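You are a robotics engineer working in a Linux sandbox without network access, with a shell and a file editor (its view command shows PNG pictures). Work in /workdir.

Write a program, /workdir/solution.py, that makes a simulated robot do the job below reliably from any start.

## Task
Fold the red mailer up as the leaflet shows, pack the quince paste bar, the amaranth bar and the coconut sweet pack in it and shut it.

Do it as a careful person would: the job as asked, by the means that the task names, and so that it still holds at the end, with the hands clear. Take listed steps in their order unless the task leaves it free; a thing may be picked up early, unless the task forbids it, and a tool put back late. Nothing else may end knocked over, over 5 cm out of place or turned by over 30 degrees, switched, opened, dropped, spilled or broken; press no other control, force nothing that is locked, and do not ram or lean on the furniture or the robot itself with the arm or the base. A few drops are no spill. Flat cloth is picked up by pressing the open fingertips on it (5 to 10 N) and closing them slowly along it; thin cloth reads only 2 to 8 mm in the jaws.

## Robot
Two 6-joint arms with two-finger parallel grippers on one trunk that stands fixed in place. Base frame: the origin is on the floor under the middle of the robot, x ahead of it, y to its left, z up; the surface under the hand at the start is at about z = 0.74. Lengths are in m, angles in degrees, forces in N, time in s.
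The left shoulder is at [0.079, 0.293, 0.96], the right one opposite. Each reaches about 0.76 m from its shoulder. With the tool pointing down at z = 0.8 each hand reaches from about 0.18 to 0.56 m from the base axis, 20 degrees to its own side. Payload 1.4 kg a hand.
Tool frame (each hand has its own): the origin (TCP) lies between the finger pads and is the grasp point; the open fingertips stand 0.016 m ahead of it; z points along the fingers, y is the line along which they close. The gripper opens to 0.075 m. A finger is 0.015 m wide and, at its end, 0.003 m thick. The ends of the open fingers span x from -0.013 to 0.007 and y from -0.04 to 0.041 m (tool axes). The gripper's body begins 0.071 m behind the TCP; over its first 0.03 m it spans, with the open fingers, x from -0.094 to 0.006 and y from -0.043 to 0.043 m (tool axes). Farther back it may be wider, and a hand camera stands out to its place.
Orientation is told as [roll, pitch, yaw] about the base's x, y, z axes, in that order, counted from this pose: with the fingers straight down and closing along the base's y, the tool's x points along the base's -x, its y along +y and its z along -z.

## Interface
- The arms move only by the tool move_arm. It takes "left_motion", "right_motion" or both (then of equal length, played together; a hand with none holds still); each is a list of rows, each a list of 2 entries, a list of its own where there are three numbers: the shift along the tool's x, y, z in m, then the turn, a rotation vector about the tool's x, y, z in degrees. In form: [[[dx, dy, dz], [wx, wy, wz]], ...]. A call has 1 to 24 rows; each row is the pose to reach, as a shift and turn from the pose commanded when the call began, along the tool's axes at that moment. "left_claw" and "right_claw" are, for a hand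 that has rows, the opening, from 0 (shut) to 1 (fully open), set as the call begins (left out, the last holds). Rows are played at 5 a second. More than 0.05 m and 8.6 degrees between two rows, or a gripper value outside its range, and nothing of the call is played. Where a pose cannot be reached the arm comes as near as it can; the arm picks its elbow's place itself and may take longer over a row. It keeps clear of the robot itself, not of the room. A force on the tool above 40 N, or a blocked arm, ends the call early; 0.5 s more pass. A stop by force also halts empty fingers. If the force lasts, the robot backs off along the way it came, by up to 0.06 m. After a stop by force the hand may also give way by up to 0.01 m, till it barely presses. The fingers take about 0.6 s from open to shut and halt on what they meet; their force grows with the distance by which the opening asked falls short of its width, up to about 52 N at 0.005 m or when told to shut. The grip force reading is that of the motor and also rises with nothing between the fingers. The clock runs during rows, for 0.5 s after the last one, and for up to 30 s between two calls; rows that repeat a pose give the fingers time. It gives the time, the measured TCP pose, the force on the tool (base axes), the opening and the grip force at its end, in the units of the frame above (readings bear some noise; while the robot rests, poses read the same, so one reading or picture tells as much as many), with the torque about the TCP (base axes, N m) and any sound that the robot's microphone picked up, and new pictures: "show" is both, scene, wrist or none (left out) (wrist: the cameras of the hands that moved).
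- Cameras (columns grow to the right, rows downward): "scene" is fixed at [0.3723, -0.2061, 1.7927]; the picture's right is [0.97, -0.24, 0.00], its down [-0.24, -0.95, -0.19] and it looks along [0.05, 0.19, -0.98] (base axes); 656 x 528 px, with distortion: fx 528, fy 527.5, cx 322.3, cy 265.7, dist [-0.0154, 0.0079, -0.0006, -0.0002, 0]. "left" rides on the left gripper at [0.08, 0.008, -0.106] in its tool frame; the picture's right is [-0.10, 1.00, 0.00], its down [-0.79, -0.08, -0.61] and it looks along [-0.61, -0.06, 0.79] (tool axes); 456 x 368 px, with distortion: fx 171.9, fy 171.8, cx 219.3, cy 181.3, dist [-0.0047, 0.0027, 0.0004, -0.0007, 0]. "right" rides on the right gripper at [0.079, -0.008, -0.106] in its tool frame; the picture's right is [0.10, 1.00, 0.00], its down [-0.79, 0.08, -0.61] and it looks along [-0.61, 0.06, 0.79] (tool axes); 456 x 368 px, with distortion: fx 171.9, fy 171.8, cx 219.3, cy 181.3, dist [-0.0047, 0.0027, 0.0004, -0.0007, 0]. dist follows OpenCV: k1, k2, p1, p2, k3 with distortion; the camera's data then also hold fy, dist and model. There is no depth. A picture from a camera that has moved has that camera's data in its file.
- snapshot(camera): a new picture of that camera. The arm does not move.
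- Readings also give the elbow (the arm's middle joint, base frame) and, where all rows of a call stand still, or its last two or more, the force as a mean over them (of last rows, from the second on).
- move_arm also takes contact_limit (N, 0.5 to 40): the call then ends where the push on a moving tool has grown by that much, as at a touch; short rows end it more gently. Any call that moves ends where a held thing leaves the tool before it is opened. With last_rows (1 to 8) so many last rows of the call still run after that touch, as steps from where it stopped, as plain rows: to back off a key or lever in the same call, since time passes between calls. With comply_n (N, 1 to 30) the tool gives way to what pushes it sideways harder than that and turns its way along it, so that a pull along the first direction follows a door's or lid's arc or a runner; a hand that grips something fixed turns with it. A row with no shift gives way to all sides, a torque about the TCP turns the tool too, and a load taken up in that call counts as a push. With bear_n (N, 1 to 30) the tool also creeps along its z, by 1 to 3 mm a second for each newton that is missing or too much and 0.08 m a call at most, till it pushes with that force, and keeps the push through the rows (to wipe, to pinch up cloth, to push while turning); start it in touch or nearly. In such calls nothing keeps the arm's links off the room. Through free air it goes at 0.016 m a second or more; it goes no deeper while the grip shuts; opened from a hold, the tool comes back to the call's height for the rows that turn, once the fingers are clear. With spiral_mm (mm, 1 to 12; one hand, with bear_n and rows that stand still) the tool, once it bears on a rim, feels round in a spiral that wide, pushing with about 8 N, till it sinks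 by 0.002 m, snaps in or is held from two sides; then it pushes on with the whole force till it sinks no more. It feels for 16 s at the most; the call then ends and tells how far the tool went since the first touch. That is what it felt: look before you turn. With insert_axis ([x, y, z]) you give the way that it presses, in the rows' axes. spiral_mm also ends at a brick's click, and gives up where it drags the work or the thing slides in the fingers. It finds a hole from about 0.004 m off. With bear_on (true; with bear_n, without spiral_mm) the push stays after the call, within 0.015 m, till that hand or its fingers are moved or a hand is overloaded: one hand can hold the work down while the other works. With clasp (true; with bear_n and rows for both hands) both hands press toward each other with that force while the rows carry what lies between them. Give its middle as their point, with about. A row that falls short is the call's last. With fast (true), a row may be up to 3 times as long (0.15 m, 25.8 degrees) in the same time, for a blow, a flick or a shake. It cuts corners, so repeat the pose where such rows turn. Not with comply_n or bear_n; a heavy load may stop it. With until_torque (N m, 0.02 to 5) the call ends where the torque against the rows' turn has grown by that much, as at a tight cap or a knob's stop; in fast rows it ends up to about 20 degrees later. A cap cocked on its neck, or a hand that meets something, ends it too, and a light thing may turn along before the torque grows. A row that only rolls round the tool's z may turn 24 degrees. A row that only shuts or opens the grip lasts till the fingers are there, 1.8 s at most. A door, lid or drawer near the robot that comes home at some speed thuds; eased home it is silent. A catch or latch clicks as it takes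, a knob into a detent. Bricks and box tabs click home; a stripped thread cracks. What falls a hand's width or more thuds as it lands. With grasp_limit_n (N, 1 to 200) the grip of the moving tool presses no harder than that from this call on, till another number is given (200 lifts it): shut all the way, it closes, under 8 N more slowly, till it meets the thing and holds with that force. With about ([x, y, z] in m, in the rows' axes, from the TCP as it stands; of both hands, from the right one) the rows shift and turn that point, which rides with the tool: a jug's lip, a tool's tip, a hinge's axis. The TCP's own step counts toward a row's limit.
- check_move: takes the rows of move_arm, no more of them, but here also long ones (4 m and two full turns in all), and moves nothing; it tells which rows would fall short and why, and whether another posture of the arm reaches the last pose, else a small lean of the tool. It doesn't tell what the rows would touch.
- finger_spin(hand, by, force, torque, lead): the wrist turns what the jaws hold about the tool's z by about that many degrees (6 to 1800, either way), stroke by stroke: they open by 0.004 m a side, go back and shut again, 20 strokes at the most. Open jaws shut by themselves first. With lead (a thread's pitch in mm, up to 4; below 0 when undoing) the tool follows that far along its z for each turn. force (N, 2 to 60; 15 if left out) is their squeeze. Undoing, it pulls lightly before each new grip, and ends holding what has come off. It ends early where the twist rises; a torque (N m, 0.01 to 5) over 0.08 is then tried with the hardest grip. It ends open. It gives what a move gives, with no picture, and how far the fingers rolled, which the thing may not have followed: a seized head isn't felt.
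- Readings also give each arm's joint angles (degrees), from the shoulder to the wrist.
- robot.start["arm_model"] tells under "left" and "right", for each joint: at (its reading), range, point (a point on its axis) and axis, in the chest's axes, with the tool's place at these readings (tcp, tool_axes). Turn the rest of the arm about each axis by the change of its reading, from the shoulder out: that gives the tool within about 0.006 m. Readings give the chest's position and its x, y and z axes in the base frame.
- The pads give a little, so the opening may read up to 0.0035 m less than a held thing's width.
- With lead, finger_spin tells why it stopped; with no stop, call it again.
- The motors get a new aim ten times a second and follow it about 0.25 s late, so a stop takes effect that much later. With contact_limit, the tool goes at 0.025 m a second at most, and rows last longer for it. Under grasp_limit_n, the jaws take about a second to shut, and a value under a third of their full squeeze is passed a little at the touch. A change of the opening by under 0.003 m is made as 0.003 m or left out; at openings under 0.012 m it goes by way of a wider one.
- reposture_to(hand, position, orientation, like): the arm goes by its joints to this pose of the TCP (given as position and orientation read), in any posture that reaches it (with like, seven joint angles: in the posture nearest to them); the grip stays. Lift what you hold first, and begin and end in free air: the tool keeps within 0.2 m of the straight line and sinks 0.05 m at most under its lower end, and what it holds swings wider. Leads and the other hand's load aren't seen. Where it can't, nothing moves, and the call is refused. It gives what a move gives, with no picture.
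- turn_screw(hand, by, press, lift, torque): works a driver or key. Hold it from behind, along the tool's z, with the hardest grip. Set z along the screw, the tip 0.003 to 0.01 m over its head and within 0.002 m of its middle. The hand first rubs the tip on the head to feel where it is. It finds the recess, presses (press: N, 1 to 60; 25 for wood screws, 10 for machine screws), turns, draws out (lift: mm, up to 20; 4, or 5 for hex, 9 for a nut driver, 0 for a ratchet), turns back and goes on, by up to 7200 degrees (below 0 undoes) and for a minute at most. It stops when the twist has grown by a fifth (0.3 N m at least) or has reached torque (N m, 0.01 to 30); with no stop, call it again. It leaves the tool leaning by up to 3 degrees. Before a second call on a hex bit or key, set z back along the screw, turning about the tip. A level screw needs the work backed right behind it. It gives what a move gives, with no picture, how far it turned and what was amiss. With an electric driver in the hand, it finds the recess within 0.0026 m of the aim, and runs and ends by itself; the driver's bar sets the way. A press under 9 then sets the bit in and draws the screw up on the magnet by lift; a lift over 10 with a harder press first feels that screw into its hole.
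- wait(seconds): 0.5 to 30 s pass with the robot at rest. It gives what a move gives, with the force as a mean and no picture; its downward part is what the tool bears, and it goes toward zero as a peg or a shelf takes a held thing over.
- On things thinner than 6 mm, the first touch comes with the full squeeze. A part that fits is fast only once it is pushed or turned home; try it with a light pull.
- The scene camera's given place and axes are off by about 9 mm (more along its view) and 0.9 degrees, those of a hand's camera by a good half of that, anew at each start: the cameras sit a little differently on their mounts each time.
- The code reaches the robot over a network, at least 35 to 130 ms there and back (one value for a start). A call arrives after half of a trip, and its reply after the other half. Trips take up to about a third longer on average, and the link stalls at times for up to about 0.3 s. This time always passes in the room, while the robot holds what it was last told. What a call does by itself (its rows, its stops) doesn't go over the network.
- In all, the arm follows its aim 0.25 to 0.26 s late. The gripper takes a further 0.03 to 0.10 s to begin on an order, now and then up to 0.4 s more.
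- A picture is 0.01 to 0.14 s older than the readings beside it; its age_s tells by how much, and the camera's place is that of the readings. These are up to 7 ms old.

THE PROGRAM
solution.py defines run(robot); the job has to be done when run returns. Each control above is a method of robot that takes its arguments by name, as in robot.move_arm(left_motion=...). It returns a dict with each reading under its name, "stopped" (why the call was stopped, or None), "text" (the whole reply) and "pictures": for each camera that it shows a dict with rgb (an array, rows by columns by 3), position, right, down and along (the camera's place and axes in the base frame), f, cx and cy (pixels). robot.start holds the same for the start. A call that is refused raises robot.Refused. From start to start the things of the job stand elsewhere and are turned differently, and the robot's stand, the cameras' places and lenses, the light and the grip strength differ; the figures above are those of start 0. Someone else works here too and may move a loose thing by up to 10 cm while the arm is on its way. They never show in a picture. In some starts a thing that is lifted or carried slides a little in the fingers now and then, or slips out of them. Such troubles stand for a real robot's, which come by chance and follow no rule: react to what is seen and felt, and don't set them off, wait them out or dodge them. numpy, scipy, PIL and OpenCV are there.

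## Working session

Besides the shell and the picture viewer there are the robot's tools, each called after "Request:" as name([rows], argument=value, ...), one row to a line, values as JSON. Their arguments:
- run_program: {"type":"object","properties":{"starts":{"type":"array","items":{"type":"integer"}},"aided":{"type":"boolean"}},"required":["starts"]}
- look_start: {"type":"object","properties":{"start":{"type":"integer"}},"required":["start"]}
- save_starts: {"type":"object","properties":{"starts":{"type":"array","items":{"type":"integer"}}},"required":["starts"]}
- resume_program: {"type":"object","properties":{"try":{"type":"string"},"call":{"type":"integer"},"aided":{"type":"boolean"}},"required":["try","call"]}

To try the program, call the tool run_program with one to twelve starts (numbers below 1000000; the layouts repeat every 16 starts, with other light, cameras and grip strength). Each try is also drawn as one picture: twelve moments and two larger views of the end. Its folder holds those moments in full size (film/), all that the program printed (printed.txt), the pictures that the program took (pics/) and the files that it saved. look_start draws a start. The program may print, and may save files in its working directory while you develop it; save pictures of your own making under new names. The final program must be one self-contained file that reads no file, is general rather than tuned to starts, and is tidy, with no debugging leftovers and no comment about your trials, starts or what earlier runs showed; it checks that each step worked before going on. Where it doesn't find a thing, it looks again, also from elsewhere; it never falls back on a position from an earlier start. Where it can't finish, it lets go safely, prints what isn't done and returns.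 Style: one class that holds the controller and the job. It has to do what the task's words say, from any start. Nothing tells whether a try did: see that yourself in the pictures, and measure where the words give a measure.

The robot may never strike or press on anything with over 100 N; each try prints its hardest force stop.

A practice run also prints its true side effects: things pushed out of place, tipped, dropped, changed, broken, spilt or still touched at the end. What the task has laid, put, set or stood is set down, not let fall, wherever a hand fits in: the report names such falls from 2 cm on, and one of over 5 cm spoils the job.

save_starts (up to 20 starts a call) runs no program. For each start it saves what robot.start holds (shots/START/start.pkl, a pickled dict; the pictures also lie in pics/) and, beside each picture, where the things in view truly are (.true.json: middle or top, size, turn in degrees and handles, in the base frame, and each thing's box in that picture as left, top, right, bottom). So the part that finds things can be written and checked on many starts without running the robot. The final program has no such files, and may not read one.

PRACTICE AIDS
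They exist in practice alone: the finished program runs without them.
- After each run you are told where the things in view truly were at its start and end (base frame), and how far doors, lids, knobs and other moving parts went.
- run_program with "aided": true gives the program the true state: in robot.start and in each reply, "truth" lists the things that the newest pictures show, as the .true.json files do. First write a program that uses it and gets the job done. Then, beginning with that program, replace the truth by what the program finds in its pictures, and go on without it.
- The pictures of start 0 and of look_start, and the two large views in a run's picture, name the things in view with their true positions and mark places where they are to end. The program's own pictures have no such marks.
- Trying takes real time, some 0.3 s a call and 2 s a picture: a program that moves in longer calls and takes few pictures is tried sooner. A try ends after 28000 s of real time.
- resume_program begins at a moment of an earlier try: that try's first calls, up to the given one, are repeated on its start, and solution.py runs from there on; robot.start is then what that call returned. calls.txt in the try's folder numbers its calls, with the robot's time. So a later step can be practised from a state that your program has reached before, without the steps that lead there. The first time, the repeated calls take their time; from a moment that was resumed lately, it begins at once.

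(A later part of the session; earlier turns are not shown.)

```bash
cd /workdir; ls; wc -l dev/*.py
```

```text
dev
pics
runs
shots
solution.py
start0
   87 dev/aid.py
   61 dev/bot.py
   81 dev/bot2.py
   42 dev/bot3.py
   38 dev/chk.py
  228 dev/core.py
   91 dev/geo.py
   29 dev/geo0.py
   17 dev/he.py
   30 dev/he2.py
  233 dev/job.py
   31 dev/k2.py
   35 dev/kin.py
   18 dev/rect.py
  244 dev/sight.py
   35 dev/templ.py
   64 dev/vis.py
 1364 total
```

```bash
cd /workdir; cat dev/core.py
```

```text
import math
import numpy as np
import cv2
from scipy.spatial.transform import Rotation

HANDS = ('left', 'right')
SIDE = {'left': -1, 'right': 1}
TABLE = 740.
DOWN = np.diag([-1., 1., -1.])
MIRROR = np.diag([1., -1., 1.])
LOW = np.array([-148., -88, 2, -88, 2, -118])
HIGH = np.array([173., 118, 175, 88, 178, 118])
TIP = np.array([0, 0, 13.])
UP = np.array([0, 0, 1.])


def rot(axis, deg):
    c, s = math.cos(math.radians(deg)), math.sin(math.radians(deg))
    return np.array({'x': [[1, 0, 0], [0, c, -s], [0, s, c]], 'y': [[c, 0, s], [0, 1, 0], [-s, 0, c]],
                     'z': [[c, -s, 0], [s, c, 0], [0, 0, 1]]}[axis])


def spin(vector):
    return cv2.Rodrigues(np.radians(np.array(vector, float)))[0]


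def unspin(R):
    return np.degrees(Rotation.from_matrix(R).as_rotvec())


def wrap(deg):
    return (deg + 180) % 360 - 180


def heading(deg):
    return rot('z', deg)[:, 0]


def tool(yaw, tilt=0., toward=0.):
    """Tool axes: camera side facing `yaw`, then the fingers swung from straight down by `tilt` toward `toward`."""
    return rot('z', toward) @ rot('y', -tilt) @ rot('z', yaw + 180 - toward) @ DOWN


def forward(hand, q):
    """Place of the fingertips' middle (z from the table) and the tool's axes."""
    turn = rot('z', q[0])
    pitch = turn @ rot('y', q[1] + q[2] + q[3] - 180)
    R = pitch @ rot('x', 90 - q[4]) @ rot('z', -q[5]) @ DOWN
    p = ([60, -300, 960 - TABLE] + turn @ ([20, 0, 0] + rot('y', q[1]) @ [0, 0, 264] + rot('y', q[1] + q[2] - 90) @ [245, 0, 60])
         + pitch @ [0, 0, -74] + R @ [44, 0, 179.3])
    return (MIRROR @ p, MIRROR @ R @ MIRROR) if hand == 'left' else (p, R)


def inverse(hand, p, R):
    """Joint angles for a pose, and the room left to the nearest limit (degrees; below 0: out of reach)."""
    if hand == 'left':
        p, R = MIRROR @ p, MIRROR @ R @ MIRROR
    w = p - R @ [44, 0, 179.3] - [60, -300, 960 - TABLE]
    q1 = math.degrees(math.atan2(w[1], w[0]))
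    M = rot('z', -q1) @ R @ DOWN
    pitch = math.atan2(M[0, 2], M[2, 2])
    r, z = math.hypot(w[0], w[1]) - 20 + 74 * math.sin(pitch), w[2] + 74 * math.cos(pitch)
    upper, fore, span = 264, math.hypot(245, 60), math.hypot(r, z)
    bend = math.acos(min(1, max(-1, (span ** 2 - upper ** 2 - fore ** 2) / (2 * upper * fore))))
    q2 = math.degrees(math.atan2(r, z) - math.atan2(fore * math.sin(bend), upper + fore * math.cos(bend)))
    q3 = math.degrees(bend + math.atan2(60, 245))
    q = np.array([q1, q2, q3, math.degrees(pitch) + 180 - q2 - q3, 90 + math.degrees(math.asin(min(1, max(-1, M[1, 2])))),
                  -math.degrees(math.atan2(M[1, 0], M[1, 1]))])
    return q, min((q - LOW).min(), (HIGH - q).min(), (upper + fore - 6 - span) / 2)


def bearing(hand, p):
    """Direction and distance from the hand's shoulder to a point."""
    x, y = p[0] - 60, p[1] + 300 * SIDE[hand]
    return math.degrees(math.atan2(y, x)), math.hypot(x, y)


def finger(p, R, side, opening):
    """Pose of the hand whose finger on `side` has its tip's inner edge at p."""
    return np.array(p, float) - R[:, 1] * np.sign(R[:, 1] @ side) * opening / 2, R


class Trouble(Exception):
    pass


class Core:
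    def __init__(self, robot):
        self.robot = robot
        self.offset = {h: np.zeros(6) for h in HANDS}
        self.stand = {h: np.zeros(3) for h in HANDS}
        self.box = (np.eye(3), np.zeros(3))
        self.clicks = 0
        self.note(robot.start)
        self.sent = {h: self.reading(h) for h in HANDS}

    def note(self, reply):
        if 'left_position' in reply:
            self.state = reply
        self.clicks += sum(line.count('click') for line in reply['text'].splitlines() if line.startswith('heard'))
        return reply

    def reading(self, hand):
        R = Rotation.from_euler('xyz', self.state[hand + '_orientation'], degrees=True).as_matrix() @ DOWN
        return np.array(self.state[hand + '_position']) * 1000 - TABLE * UP + R @ TIP, R

    def opening(self, hand):
        return self.state[hand + '_opening'] * 1000

    def force(self, hand):
        return np.array(self.state.get(hand + '_mean force', self.state[hand + '_ft_force']))

    def corrected(self, hand, pose):
        p, R = forward(hand, inverse(hand, *pose)[0] + self.offset[hand])
        return p + self.stand[hand], R

    def where(self, hand):
        return self.corrected(hand, self.reading(hand))

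    def aim(self, hand):
        return self.corrected(hand, self.sent[hand])

    def world(self, p, R):
        return self.box[0] @ p + self.box[1], self.box[0] @ R

    def local(self, p, R):
        return self.box[0].T @ (p - self.box[1]), self.box[0].T @ R

    def joints(self, hand, pose):
        """Joint readings that bring the hand to a true pose, and the room they leave."""
        q, room = inverse(hand, pose[0] - self.stand[hand], pose[1])
        q = q - self.offset[hand]
        stretch = min(room, 0) if (q + self.offset[hand] > LOW).all() and (q + self.offset[hand] < HIGH).all() else 0
        return q, min((q - LOW).min(), (HIGH - q).min(), q[2] - 26) + stretch

    def solve(self, hand, pose):
        """Joint readings for a pose, with the fingers leaning away from the shoulder where the reach calls for it."""
        p, R = pose
        axis = np.cross(R[:, 2], heading(bearing(hand, p - 180 * R[:, 2])[0]))
        for lean in range(26):
            q, room = self.joints(hand, (p, spin(lean * axis) @ R))
            if room > 1.5:
                return q
        raise Trouble(f'the {hand} hand cannot reach {p.round()} {self.joints(hand, pose)[0].round()}')

    def ease(self, rows, stride):
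        """Puts in further rows wherever a hand would step farther than a row may."""
        last, eased = {h: inverse(h, *self.sent[h])[0] for h in rows}, {h: [] for h in rows}
        for row in zip(*rows.values()):
            steps = [(forward(h, last[h]), forward(h, q)) for h, q in zip(rows, row)]
            size = max(max(np.linalg.norm(a[0] - b[0]) / 47.5, np.linalg.norm(unspin(a[1].T @ b[1])) / 8.4) for a, b in steps) / stride
            parts = 1 if size <= 1 else math.ceil(size * 1.25)
            for h, q in zip(rows, row):
                eased[h] += [last[h] + (q - last[h]) * (k + 1) / parts for k in range(parts)]
                last[h] = q
        return eased

    def play(self, rows, claws=None, **options):
        """Plays rows of joint readings, a list for each moving hand. Tells whether all of them ran."""
        rows = self.ease(rows, 2.9 if options.get('fast') else 1.)
        count = max(map(len, rows.values()))
        for first in range(0, count, 24):
            args, ends = dict(options), {}
            for hand, qs in rows.items():
                p0, R0 = self.sent[hand]
                poses = [forward(hand, q) for q in qs[first:first + 24]]
                args[hand + '_motion'] = [[(R0.T @ (p - R @ TIP - p0 + R0 @ TIP) / 1000).tolist(), unspin(R0.T @ R).tolist()]
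                                          for p, R in poses]
                ends[hand] = poses[-1]
                if claws and claws.get(hand) is not None:
                    args[hand + '_claw'] = min(1., claws[hand] / 75)
            reply = self.note(self.robot.move_arm(**args))
            if reply['stopped'] or 'out of reach' in reply['text']:
                self.sent.update({hand: self.reading(hand) for hand in (HANDS if reply['stopped'] else rows)})
                return False
            self.sent.update(ends)
        return True

    def move(self, paths, step=30., turn=7.5, hold=0, claws=None, **options):
        """Takes each hand along straight lines through its poses (table frame), the hands keeping step."""
        legs = max(map(len, paths.values()))
        paths = {h: [self.aim(h)] + (list(P) + list(P[-1:]) * legs)[:legs] for h, P in paths.items()}
        rows = {h: [] for h in paths}
        for i in range(legs):
            turns = {h: unspin(P[i + 1][1] @ P[i][1].T) for h, P in paths.items()}
            n = max(1, math.ceil(max(max(np.linalg.norm(P[i + 1][0] - P[i][0]) / step, np.linalg.norm(turns[h]) / turn)
                                     for h, P in paths.items()) - 1e-3))
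            for h, P in paths.items():
                for k in np.arange(1, n + 1) / n:
                    rows[h].append(self.solve(h, (P[i][0] + k * (P[i + 1][0] - P[i][0]), spin(k * turns[h]) @ P[i][1])))
        return self.play({h: qs + qs[-1:] * hold for h, qs in rows.items()}, claws, **options)

    def go(self, hand, *poses, claw=None, **options):
        """Moves one hand through poses given in the box's frame."""
        return self.move({hand: [self.world(np.array(p, float), R) for p, R in poses]}, claws={hand: claw}, **options)

    def grip(self, hand, width, limit=200, hold=2):
        return self.move({hand: [self.aim(hand)]}, hold=hold, claws={hand: width}, grasp_limit_n=limit)

    def shift(self, hand, by, **options):
        p, R = self.aim(hand)
        return self.move({hand: [(p + by, R)]}, **options)

    def press(self, hand, newtons, depth=30):
        """Pushes on along the fingers till they bear with about this force. Tells whether they do."""
        while depth > 0:
            axis = self.aim(hand)[1][:, 2]
            missing = newtons + self.force(hand) @ axis
            if missing < 2.5:
                return True
            step = min(6., missing / 3)
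            self.shift(hand, step * axis, step=3.1)
            depth -= step
        return False

    def swing(self, goals, claws=None, hold=0):
        """Takes hands to poses (table frame) by their joints, through free air."""
        ends = {h: (inverse(h, *self.sent[h])[0], self.solve(h, pose)) for h, pose in goals.items()}
        for n in range(1, 80):
            rows = {h: [a + (b - a) * k / n for k in range(n + 1)] for h, (a, b) in ends.items()}
            poses = [[forward(h, q) for q in qs] for h, qs in rows.items()]
            if all(np.linalg.norm(a[0] - b[0]) < 70 and np.linalg.norm(unspin(a[1].T @ b[1])) < 15
                   for P in poses for a, b in zip(P, P[1:])):
                break
        return self.play({h: qs[1:] + qs[-1:] * hold for h, qs in rows.items()}, claws, fast=True, grasp_limit_n=200)

    def park(self, *hands):
        return self.swing({h: (np.array([250., -SIDE[h] * 430, 170]), tool(180)) for h in hands})
```

```bash
cd /workdir; cat dev/job.py; cat dev/aid.py; cat solution.py
```

```text
from sight import *

CENTROID = np.array([0, 55., 0])
PRESS_SPOTS = np.array([(u, v, 0.) for u, v in [(0, -80), (0, 0), (0, 90), (0, 170), (0, 250)] + [
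    (s * u, v) for s in (1, -1) for u, v in [(185, 0), (110, 0), (70, -80), (70, 90), (85, 185)]]])


def yaw_of(R):
    return math.degrees(math.atan2(R[1, 0], R[0, 0]))


def upright(hand, p):
    """A pose with the fingers down, or as near to that as the reach allows."""
    toward, far = bearing(hand, p)
    return p, tool(180, min(40., max(0., far - 400) / 4), toward)


class Job(Core):
    def stroke(self, course, spots):
        """The poses of both hands, as far as they can follow the blank's course on these two spots."""
        poses = []
        for R, t in course:
            left, right = spots @ R.T + t
            pair = {'left': upright('left', left), 'right': upright('right', right)}
            if left[1] - right[1] < 130 or min(left[0], right[0]) < max(self.edge + 25, 240) or any(
                    self.joints(h, pose)[1] < 6 for h, pose in pair.items()):
                break
            poses.append(pair)
        return poses

    def slide(self, x, y, yaw):
        """Slides the flat blank under two pressing hands, till its centroid and direction are as given."""
        for _ in range(8):
            centre, now = self.box[0] @ CENTROID + self.box[1], yaw_of(self.box[0])
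            shift, turn = np.array([x, y, 0]) - centre, wrap(yaw - now)
            if np.linalg.norm(shift) < 20 and abs(turn) < 7:
                return
            course = [(centre + k * shift, now) for k in np.linspace(0, 1, int(np.linalg.norm(shift) / 25) + 2)]
            course += [(centre + shift, now + k * turn) for k in np.linspace(0, 1, int(abs(turn) / 8) + 2)[1:]]
            course = [(rot('z', a), c - rot('z', a) @ CENTROID) for c, a in course]
            pairs = [np.array([a, b]) for a in PRESS_SPOTS for b in PRESS_SPOTS if 190 < np.linalg.norm(a - b) < 340]
            poses = max((self.stroke(course, pair) for pair in pairs), key=lambda P: len(P) and
                        len(P) - max(bearing(h, pair[h][0])[1] for pair in P for h in HANDS) / 200)
            self.swing({h: (p + 70 * UP, R) for h, (p, R) in poses[0].items()}, {h: 0 for h in HANDS})
            self.move({h: [(p + 10 * UP, R)] for h, (p, R) in poses[0].items()})
            self.move({h: [self.aim(h)] for h in HANDS}, hold=6, bear_n=4)
            for h in HANDS: self.show(h,'down')
            self.sent = {h: self.reading(h) for h in HANDS}
            low = {h: self.where(h)[0][2] - 1.5 for h in HANDS}
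            self.move({h: [(pair[h][0] + low[h] * UP, pair[h][1]) for pair in poses[1:]] for h in HANDS}, hold=2, bear_n=4)
            for h in HANDS: self.show(h,'end')
            self.sent = {h: self.reading(h) for h in HANDS}
            self.move({h: [(self.aim(h)[0] + 70 * UP, self.aim(h)[1])] for h in HANDS})
            self.locate()
        raise Trouble('the blank could not be slid into place')

    def nip(self, hand, edge, out, camera):
        """Starts a flat flap: one finger hooks its edge, the other bears on the card inside the crease, and the hand rolls."""
        inward = -heading(out)

        def pose(tilt, reach, z):
            return finger(np.array([*edge, z]) + reach * inward, tool(camera, tilt, out), inward, 75)
        self.go(hand, pose(-3.5, 69, 12), claw=75, grasp_limit_n=200)
        self.go(hand, pose(-3.5, 69, 1), pose(-3.5, 84, 1), pose(-3.5, 80, -10), step=10)
        self.show(hand,'press')
        self.go(hand, pose(-3.5, 82, -10), claw=0, hold=2, grasp_limit_n=12)
        self.show(hand,'shut')
        self.go(hand, *[pose(t, 86 + t * .2, -11 - t * .2) for t in (4, 11, 18, 25, 32)])
        self.show(hand,'rolled')
        p, R = self.local(*self.where(hand))
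        self.go(hand, (p + 25 * UP, R), pose(-3.5, 69, 40), claw=75, grasp_limit_n=200)

    def on(self, panel, u, v, **bent):
        """A point of a panel in the box's frame, with the creases as last seen but for those given."""
        R, t = panel_frames(dict(self.bend, **bent), (np.eye(3), np.zeros(3)))[panel]
        return R @ [u, v, 0] + t

    def carry(self, x, y, yaw):
        """Takes the box by its front wall and slides it to a pose."""
        for _ in range(3):
            start, now = self.box[1] * (1, 1, 0), yaw_of(self.box[0])
            shift, turn = np.array([x, y, 0]) - start, wrap(yaw - now)
            if np.linalg.norm(shift) < 20 and abs(turn) < 8:
                return
            course = [(rot('z', now + k * turn), start + k * shift) for k in np.linspace(0, 1, 11)]

            def follow(hand, p, R):
                rooms = [self.joints(hand, (B @ p + t, B @ R))[1] for B, t in course]
                return next((k for k, room in enumerate(rooms) if room < 4), len(rooms)), min(rooms)
            grips = [(h, np.array([u, -59 - 36 * math.sin(math.radians(tilt)), 38]), tool(camera, tilt, 90))
                     for h in HANDS for u in (-40, 40) for camera in (0, 180) for tilt in (15, 0, -12)]
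            hand, p, R = max(grips, key=lambda grip: follow(*grip))
            steps = follow(hand, p, R)[0]
            print(hand,p,steps,follow(hand,p,R))
            self.park(*(h for h in HANDS if h != hand))
            over = self.on('front', p[0], -117) - 0 * UP
            self.go(hand, (over + 30 * UP, R), claw=36, step=45)
            self.go(hand, ((over + p) / 2 * (1, 1, 0) + 38 * UP, R))
            self.go(hand, (p, R), claw=0, hold=4, grasp_limit_n=25)
            self.show(hand,'pinched')
            self.move({hand: [(B @ p + t, B @ R) for B, t in course[1:steps]]}, hold=1)
            self.box = course[steps - 1]
            self.show(hand,'turned')
            self.go(hand, (p, R), (over + 30 * UP, R), claw=50, grasp_limit_n=200, step=20)
            self.locate()

    def both(self, paths, **options):
        """Moves the hands together through poses given in the box's frame."""
        return self.move({h: [self.world(np.array(p, float), R) for p, R in P] for h, P in paths.items()}, **options)

    def reach(self, goals, claws):
        return self.swing({h: self.world(np.array(p, float), R) for h, (p, R) in goals.items()}, claws)

    def dwell(self, seconds):
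        self.note(self.robot.wait(seconds=seconds))

    def raise_back(self, fore, aft):
        camera, behind = 90 + 90 * SIDE[fore], heading(90)
        holder = tool(camera, 43, 90)

        def lifter(v, z, tilt=55, opening=75):
            return finger([0, v, z], tool(camera, tilt, -90), behind, opening)

        def swept(angle, radius=170, *grip):
            return lifter(*(rot('x', angle) @ [0, radius, 0] + [0, 59, 0])[1:], *grip)
        self.reach({fore: ([0, -30, 50], holder), aft: lifter(296, 40)}, {fore: 0, aft: 75})
        self.both({fore: [([0, -30, z], holder) for z in (10, -14)], aft: [lifter(296, z) for z in (14, 5)]}, step=15, hold=1)
        self.go(aft, lifter(284, 5), lifter(272, 6), lifter(256, 10), swept(8, 190), swept(20, 183), swept(35, 175), *map(swept, (50, 65, 80)),
                swept(95, 170, 60), swept(108, 160, 67), swept(114, 135, 72), swept(116, 90, 72), step=45)
        self.show(aft,'mid');self.show(fore)
        self.go(aft, swept(120, 70, 70, 0), swept(128, 50, 66, 0), swept(141, 47, 50, 0), swept(158, 46, 34, 0), claw=0, step=15)
        for _ in range(6):
            self.show(aft,'deep')
            (p, R), high = self.aim(aft), self.where(aft)[0][2] - 21
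            if high < 1 or np.linalg.norm(self.force(aft)) > 31:
                break
            self.shift(aft, min(6., 1.8 * high) * R[:, 2], step=3.1)
        self.dwell(10);self.show(aft,'top');self.frame(az=0)
        self.go(aft, swept(135, 44, 45, 0), lifter(50, 44, 55, 0), lifter(70, 46, 70, 0), lifter(120, 50, 70, 0), step=20);self.show(aft,'off')
        self.both({aft: [([0, 190, 90], tool(camera, 50, -90)), ([0, 190, 245], tool(camera, 10, -90))],
                   fore: [([0, -45, 60], holder)]}, step=45)

    def raise_front(self, fore, aft):
        camera, far = 90 + 90 * SIDE[fore], SIDE[fore]
        holder = tool(camera, 15, camera + 180)

        def pusher(out, z, tilt=55, opening=24):
            return finger([-28 * far, -59 - out, z], tool(camera, tilt, 90), heading(-90), opening)
        self.both({aft: [([-25 * far, -20, 245], holder), ([-25 * far, -20, 70], holder)], fore: [pusher(69, 40)]}, claws={fore: 24, aft: 0}, step=45)
        self.both({aft: [([-25 * far, 6, z], holder) for z in (10, -6)], fore: [pusher(69, z) for z in (14, 5)]}, step=15, hold=1)
        self.go(fore, *[pusher(*p) for p in ((57, 5), (38, 7), (36, 18), (33, 30), (24, 42), (10, 50), (-12, 49))], step=15);self.show(fore,'up')
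        self.go(fore, *[pusher(*p) for p in ((10, 48), (34, 34), (62, 44))])
        self.go(fore, pusher(55, 36, 56, 0), claw=0)
        self.go(fore, *[pusher(out, z, 56, 0) for out, z in ((36, 33), (24, 43), (10, 50), (-6, 50), (-22, 43), (-39, 31))], step=15)
        self.dwell(4);self.show(fore,'top')
        self.go(fore, *[pusher(out, z, 56, 0) for out, z in ((-10, 45), (30, 38), (70, 90))])
        self.go(aft, ([-25 * far, -20, 90], holder), ([-25 * far, -20, 245], holder), step=45)

    def inward(self, hand, tilt=28):
        """The hand's axes with its camera outward and its fingers leaning in toward the box's middle."""
        return tool(90 - 90 * SIDE[hand], tilt, 90 + 90 * SIDE[hand])

    def fold_ears(self, hand, other):
        s = SIDE[hand]
        slant, level = tool(90 + 125 * s, 42, 90 + 60 * s), tool(270, 58, 90 + 90 * s)

        def on_ear(wall, angle, aside=(0, 0, 0)):
            name, give = f'{hand} {wall} ear', np.interp(angle, (-20, 10, 60, 100), (0, 18, 18, 5))
            p = self.on(name, s * 137, 85 if wall == 'back' else -85, **{name: angle, wall: self.bend[wall] + give})
            return np.array([p[0], p[1], max(p[2], 27)]) + aside, slant
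        outside = (s * 60, 0, 50)
        self.reach({other: ([-s * 55, -10, 90], self.inward(other)), hand: on_ear('front', -35, outside)}, {hand: 0, other: 0})
        self.both({other: [([-s * 55, -10, z], self.inward(other)) for z in (15, 5, -4)], hand: [on_ear('front', -35)]});self.show(other,'hold')
        behind = [([s * u, v, z], level) for u, v, z in ((200, 60, 60), (185, 118, 45), (122, 118, 27), (128, 55, 27))]
        for wall, approach, first in (('front', [], -15), ('back', behind, 50)):
            self.go(hand, *approach, *[on_ear(wall, a) for a in np.linspace(first, 130, int((130 - first) / 20) + 1)], step=30)
            self.dwell(2);self.show(hand,wall)
            self.go(hand, on_ear(wall, 90), on_ear(wall, 55), on_ear(wall, 55, outside))
        self.go(other, ([-s * 45, -10, 90], self.inward(other)))

    def beside(self, hand, u, z, tilt, opening, lean=24, v=-15):
        """The pose that has the tip of the hand's outer finger at (u, z), the jaws across a side wall."""
        s = SIDE[hand]
        return finger([s * u, v, z], tool(270, tilt, 90 + 90 * s) @ rot('y', -lean), [s, 0, -.5], opening)

    def take_front(self, hand):
        """Pinches the front wall on the hand's own side and holds it upright."""
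        s, R = SIDE[hand], self.inward(hand)
        top = self.on('front', s * 55, -117)
        self.go(hand, (top + 25 * UP, R), ([s * 55, (top[1] - 59) / 2, 35], R), ([s * 55, -61, 35], R), claw=36, grasp_limit_n=200)
        self.go(hand, ([s * 55, -59, 35], R), claw=0, hold=3)

    def let_go(self, hand):
        p, R = self.local(*self.where(hand))
        self.go(hand, (p, R), (p, R), (p + 75 * UP, R), claw=36, grasp_limit_n=200)

    def crease_side(self, hand, other):
        s, holder = SIDE[hand], self.inward(other)

        def at(u, z, lean=24):
            return self.beside(hand, u, z, 55, 30, lean, -32)

        def around(u, z, radius, angle, lean=24):
            return at(*(np.array([u, z]) + radius * heading(angle)[:2]), lean=lean)
        self.reach({other: ([-s * 55, -70, 110], holder), hand: at(238, 40, 0)}, {hand: 30, other: 36})
        self.take_front(other);self.show(other,'pinch')
        self.both({other: [([-s * 55, -59, 60], holder)], hand: [at(238, 8, 0)]}, step=20, hold=1);self.show(other,'lift')
        self.go(hand, at(203, 8, 0), step=15);self.show(hand,'under')
        self.go(other, ([-s * 55, -59, 31], holder), step=15)
        self.go(hand, around(98, 0, 106, 12, 0), *[around(98, 0, 105, a, min(24, a / 2)) for a in (30, 50, 70, 90)],
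                *[around(90, 58, 44, a) for a in (120, 145, 165)], step=20)
        self.show(hand,'over')
        self.go(hand, at(70, 98), at(120, 100), at(168, 80))
        self.show(hand,'off')

    def roll_side(self, hand):
        def at(*args):
            return self.beside(hand, *args)
        self.go(hand, at(168, 75, 75, 75), at(165, 48, 75, 75), claw=75)
        self.go(hand, at(99, 48, 75, 75), step=20);self.show(hand,'backed')
        self.go(hand, at(99, 48, 68, 52), at(99, 48, 0, 52), claw=52);self.show(hand,'rolled')
        self.go(hand, at(99, 35, 0, 40), claw=40, step=8);self.show(hand,'down')
        self.go(hand, at(99, 24, 0, 24), claw=24, step=8);self.show(hand,'down')
        self.clicks = 0
        self.go(hand, at(99, 24, 0, 9), claw=0, hold=3);self.show(hand,'shut')
        for _ in range(3):
            if self.clicks >= 2:
                break
            self.go(hand, at(104, 32, 0, 20), claw=20, hold=1)
            self.go(hand, at(99, 32, 0, 9), claw=0, grasp_limit_n=16, hold=3)
            self.go(hand, at(99, 17, 0, 9), step=4);self.show(hand,'drag')
        self.go(hand, at(110, 28, 0, 30), at(110, 100, 0, 30), claw=30, grasp_limit_n=200)
        return self.clicks >= 2
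"""dev helper: truth-based box pose, logging"""
from core import *
import geo,pickle
from bot2 import SHORT,DQ
from bot3 import PIV
np.set_printoptions(precision=1,suppress=True,linewidth=200)
class Aid:
    truth=None
    def note(s,r):
        if s.truth is None: s.truth={};s.calls=-1;s.ims=[];s.log=[]
        s.calls+=1
        s.now={t['name'].replace('red mailer ',''):t for t in r.get('truth') or []};s.truth.update(s.now)
        for l in r['text'].split('\n'):
            if not l.startswith(('left_','right_','chest','t:','taken','left joints','right joints','stops so')) and l.strip(): print('   >#',s.calls,l[:150])
        return super().note(r)
    A0={}
    def play(s,*a,**k):
        ok=super().play(*a,**k)
        with open('sent.pkl','ab') as f: pickle.dump((s.state['t'],np.r_[s.state['left_position'],s.state['right_position']],dict(s.sent),s.A(),s.box),f)
        return ok
    def recall(s):
        import glob
        now=np.r_[s.state['left_position'],s.state['right_position']];best=(9e9,)
        for fn in glob.glob(f'/workdir/runs/*start{s.n}/sent.pkl'):
            with open(fn,'rb') as f:
                while f.peek(1):
                    t,x,*r=pickle.load(f)
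                    d=np.abs(x-now).max()*1000+(s.state['t']-t)*.05
                    if t<=s.state['t']+.2 and d<best[0]: best=(d,*r)
        if best[0]<2.5: s.sent=dict(best[1]);s.A0=best[2];s.box=best[3];return True
        print('sent not recalled')
    def A(s): return dict({k:0. for k in SHORT.values()},**s.A0)|{SHORT[n]:t['now'] for n,t in s.truth.items() if n in SHORT}
    def true_box(s):
        A=s.A();T=geo.frames(A);X=[];Y=[]
        for n,t in s.now.items():
            if SHORT.get(n) in PIV:
                k=SHORT[n];R,tt=T[geo.PAN[k][0]];X.append(R@[*PIV[k],1.5]+tt);Y.append(t['pivot'])
            elif n=='red mailer': X.append([0,0,1.5]);Y.append(t['centre'])
        if len(X)<4: return s.box
        X=np.array(X);Y=np.array(Y)*1000-[0,0,739.7]
        U,_,V=np.linalg.svd((Y-Y.mean(0)).T@(X-X.mean(0)));R=U@np.diag([1,1,np.linalg.det(U@V)])@V
        return R,Y.mean(0)-R@X.mean(0)
    def relocate(s):
        R,t=s.true_box();s.box=(rot('z',math.degrees(math.atan2(R[1,0],R[0,0]))),t*[1,1,0])
    def boxtxt(s):
        R,t=s.true_box();return f"box {t[0]:.0f},{t[1]:.0f} yaw {math.degrees(math.atan2(R[1,0],R[0,0])):.1f}"
    def angles(s,keys=None):
        o=' '.join(f"{k}={a:.0f}" for k,a in sorted(s.A().items()) if (k in keys if keys else abs(a)>0.9))
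        t,R=s.local(*s.true_box()[::-1]);w=unspin(R)
        return o+f" |{t[0]:.0f},{t[1]:.0f},{t[2]:.0f} r{w[0]:.0f},{w[1]:.0f},{w[2]:.0f}"
    def show(s,h,tag='',keys=None):
        p,R=s.local(*s.where(h));a=s.local(*s.aim(h))[0];F=s.box[0].T@s.force(h)
        print(f"#{s.calls} {tag} {h[0]}({p[0]:.0f},{p[1]:.0f},{p[2]:.0f}) e({p[0]-a[0]:.0f},{p[1]-a[1]:.0f},{p[2]-a[2]:.0f}) F({F[0]:.0f},{F[1]:.0f},{F[2]:.0f}) o{s.opening(h):.0f} {s.angles(keys)}")
    def frame(s,txt='',**k):
        hs=[(h,*s.local(*s.where(h)),s.opening(h)) for h in HANDS];t,R=s.local(*s.true_box()[::-1])
        s.ims.append(geo.view(s.A(),hs,box=(R,t),txt=txt,**k));geo.sheet(s.ims,'views.png',3)
    def snap(s,c='scene'):
        p=s.note(s.robot.snapshot(camera=c))['pictures'][c]
        s.log.append(dict(cam=c,pic=p,read={k:v for k,v in s.state.items() if k not in('pictures','truth','arm_model')},truth=dict(s.truth),box=s.true_box(),A=s.A()))
        pickle.dump(s.log,open('log.pkl','wb'));return p
from sight import *
LONGN={'F':'front','B':'back','L':'lid','T':'tuck'}
for h in HANDS:
    for k,n in (('fe','front ear'),('be','back ear'),('o','outer'),('t','top'),('i','inner'),('w','wing')): LONGN[h[0]+k]=h+' '+n
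def longA(A): return {LONGN[k]:a for k,a in A.items()}
def draw(view,frames,sc=2,reach=3):
    im=cv2.resize(np.clip(view['image']*1.3,0,255).astype(np.uint8)[...,::-1],None,fx=sc,fy=sc,interpolation=cv2.INTER_CUBIC)
    P,panel,n,off,sky=match_edges(view,frames,reach)
    for a,o,k in zip(project(view,P),off,sky): cv2.circle(im,tuple(np.clip((a+.5)*sc-.5,-9e3,9e3).round().astype(int)),1,((0,255,0) if k else (255,255,0)) if abs(o)<1.5 else (255,0,255),-1)
    return im

from job import Job
CAL=pickle.load(open('/workdir/dev/cal3.pkl','rb'))
class Dev(Aid,Job):
    def __init__(s,robot,**A0):
        s.A0=A0
        Job.__init__(s,robot)
        import os;n=int(os.getcwd().split('start')[-1]);s.n=n
        for h in HANDS:
            x=CAL[n,h];s.offset[h]=x[:6];s.stand[h]=x[25:28]*[1,SIDE[h],1]
        s.edge={12:255,2:280,19:280}[n];s.snap()
        if not (robot.start['t']>0 and s.recall()): s.relocate()
    @property
    def bend(s): return longA(s.A())
    def locate(s): s.snap();s.relocate();print(s.boxtxt())
def arc(r,a,u=0,v0=59,s=1): return np.array([u,v0+s*r*math.cos(math.radians(a)),r*math.sin(math.radians(a))])
def P3(*a): return np.array(a,float)
import sys,time
sys.path.insert(0,'/workdir/dev')
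from aid import *
def run(robot):
    b=Dev(robot,F=10,T=9);sh=b.show
    for h,o in (HANDS[::-1],HANDS):
        K=['F','B']+[h[0]+k for k in 'oti'];b.show=lambda h,t='':sh(h,t,K)
        b.crease_side(h,o)
        print(b.roll_side(h));b.let_go(o);b.locate()
    b.park('left','right');b.locate();print(b.calls,b.angles())
```

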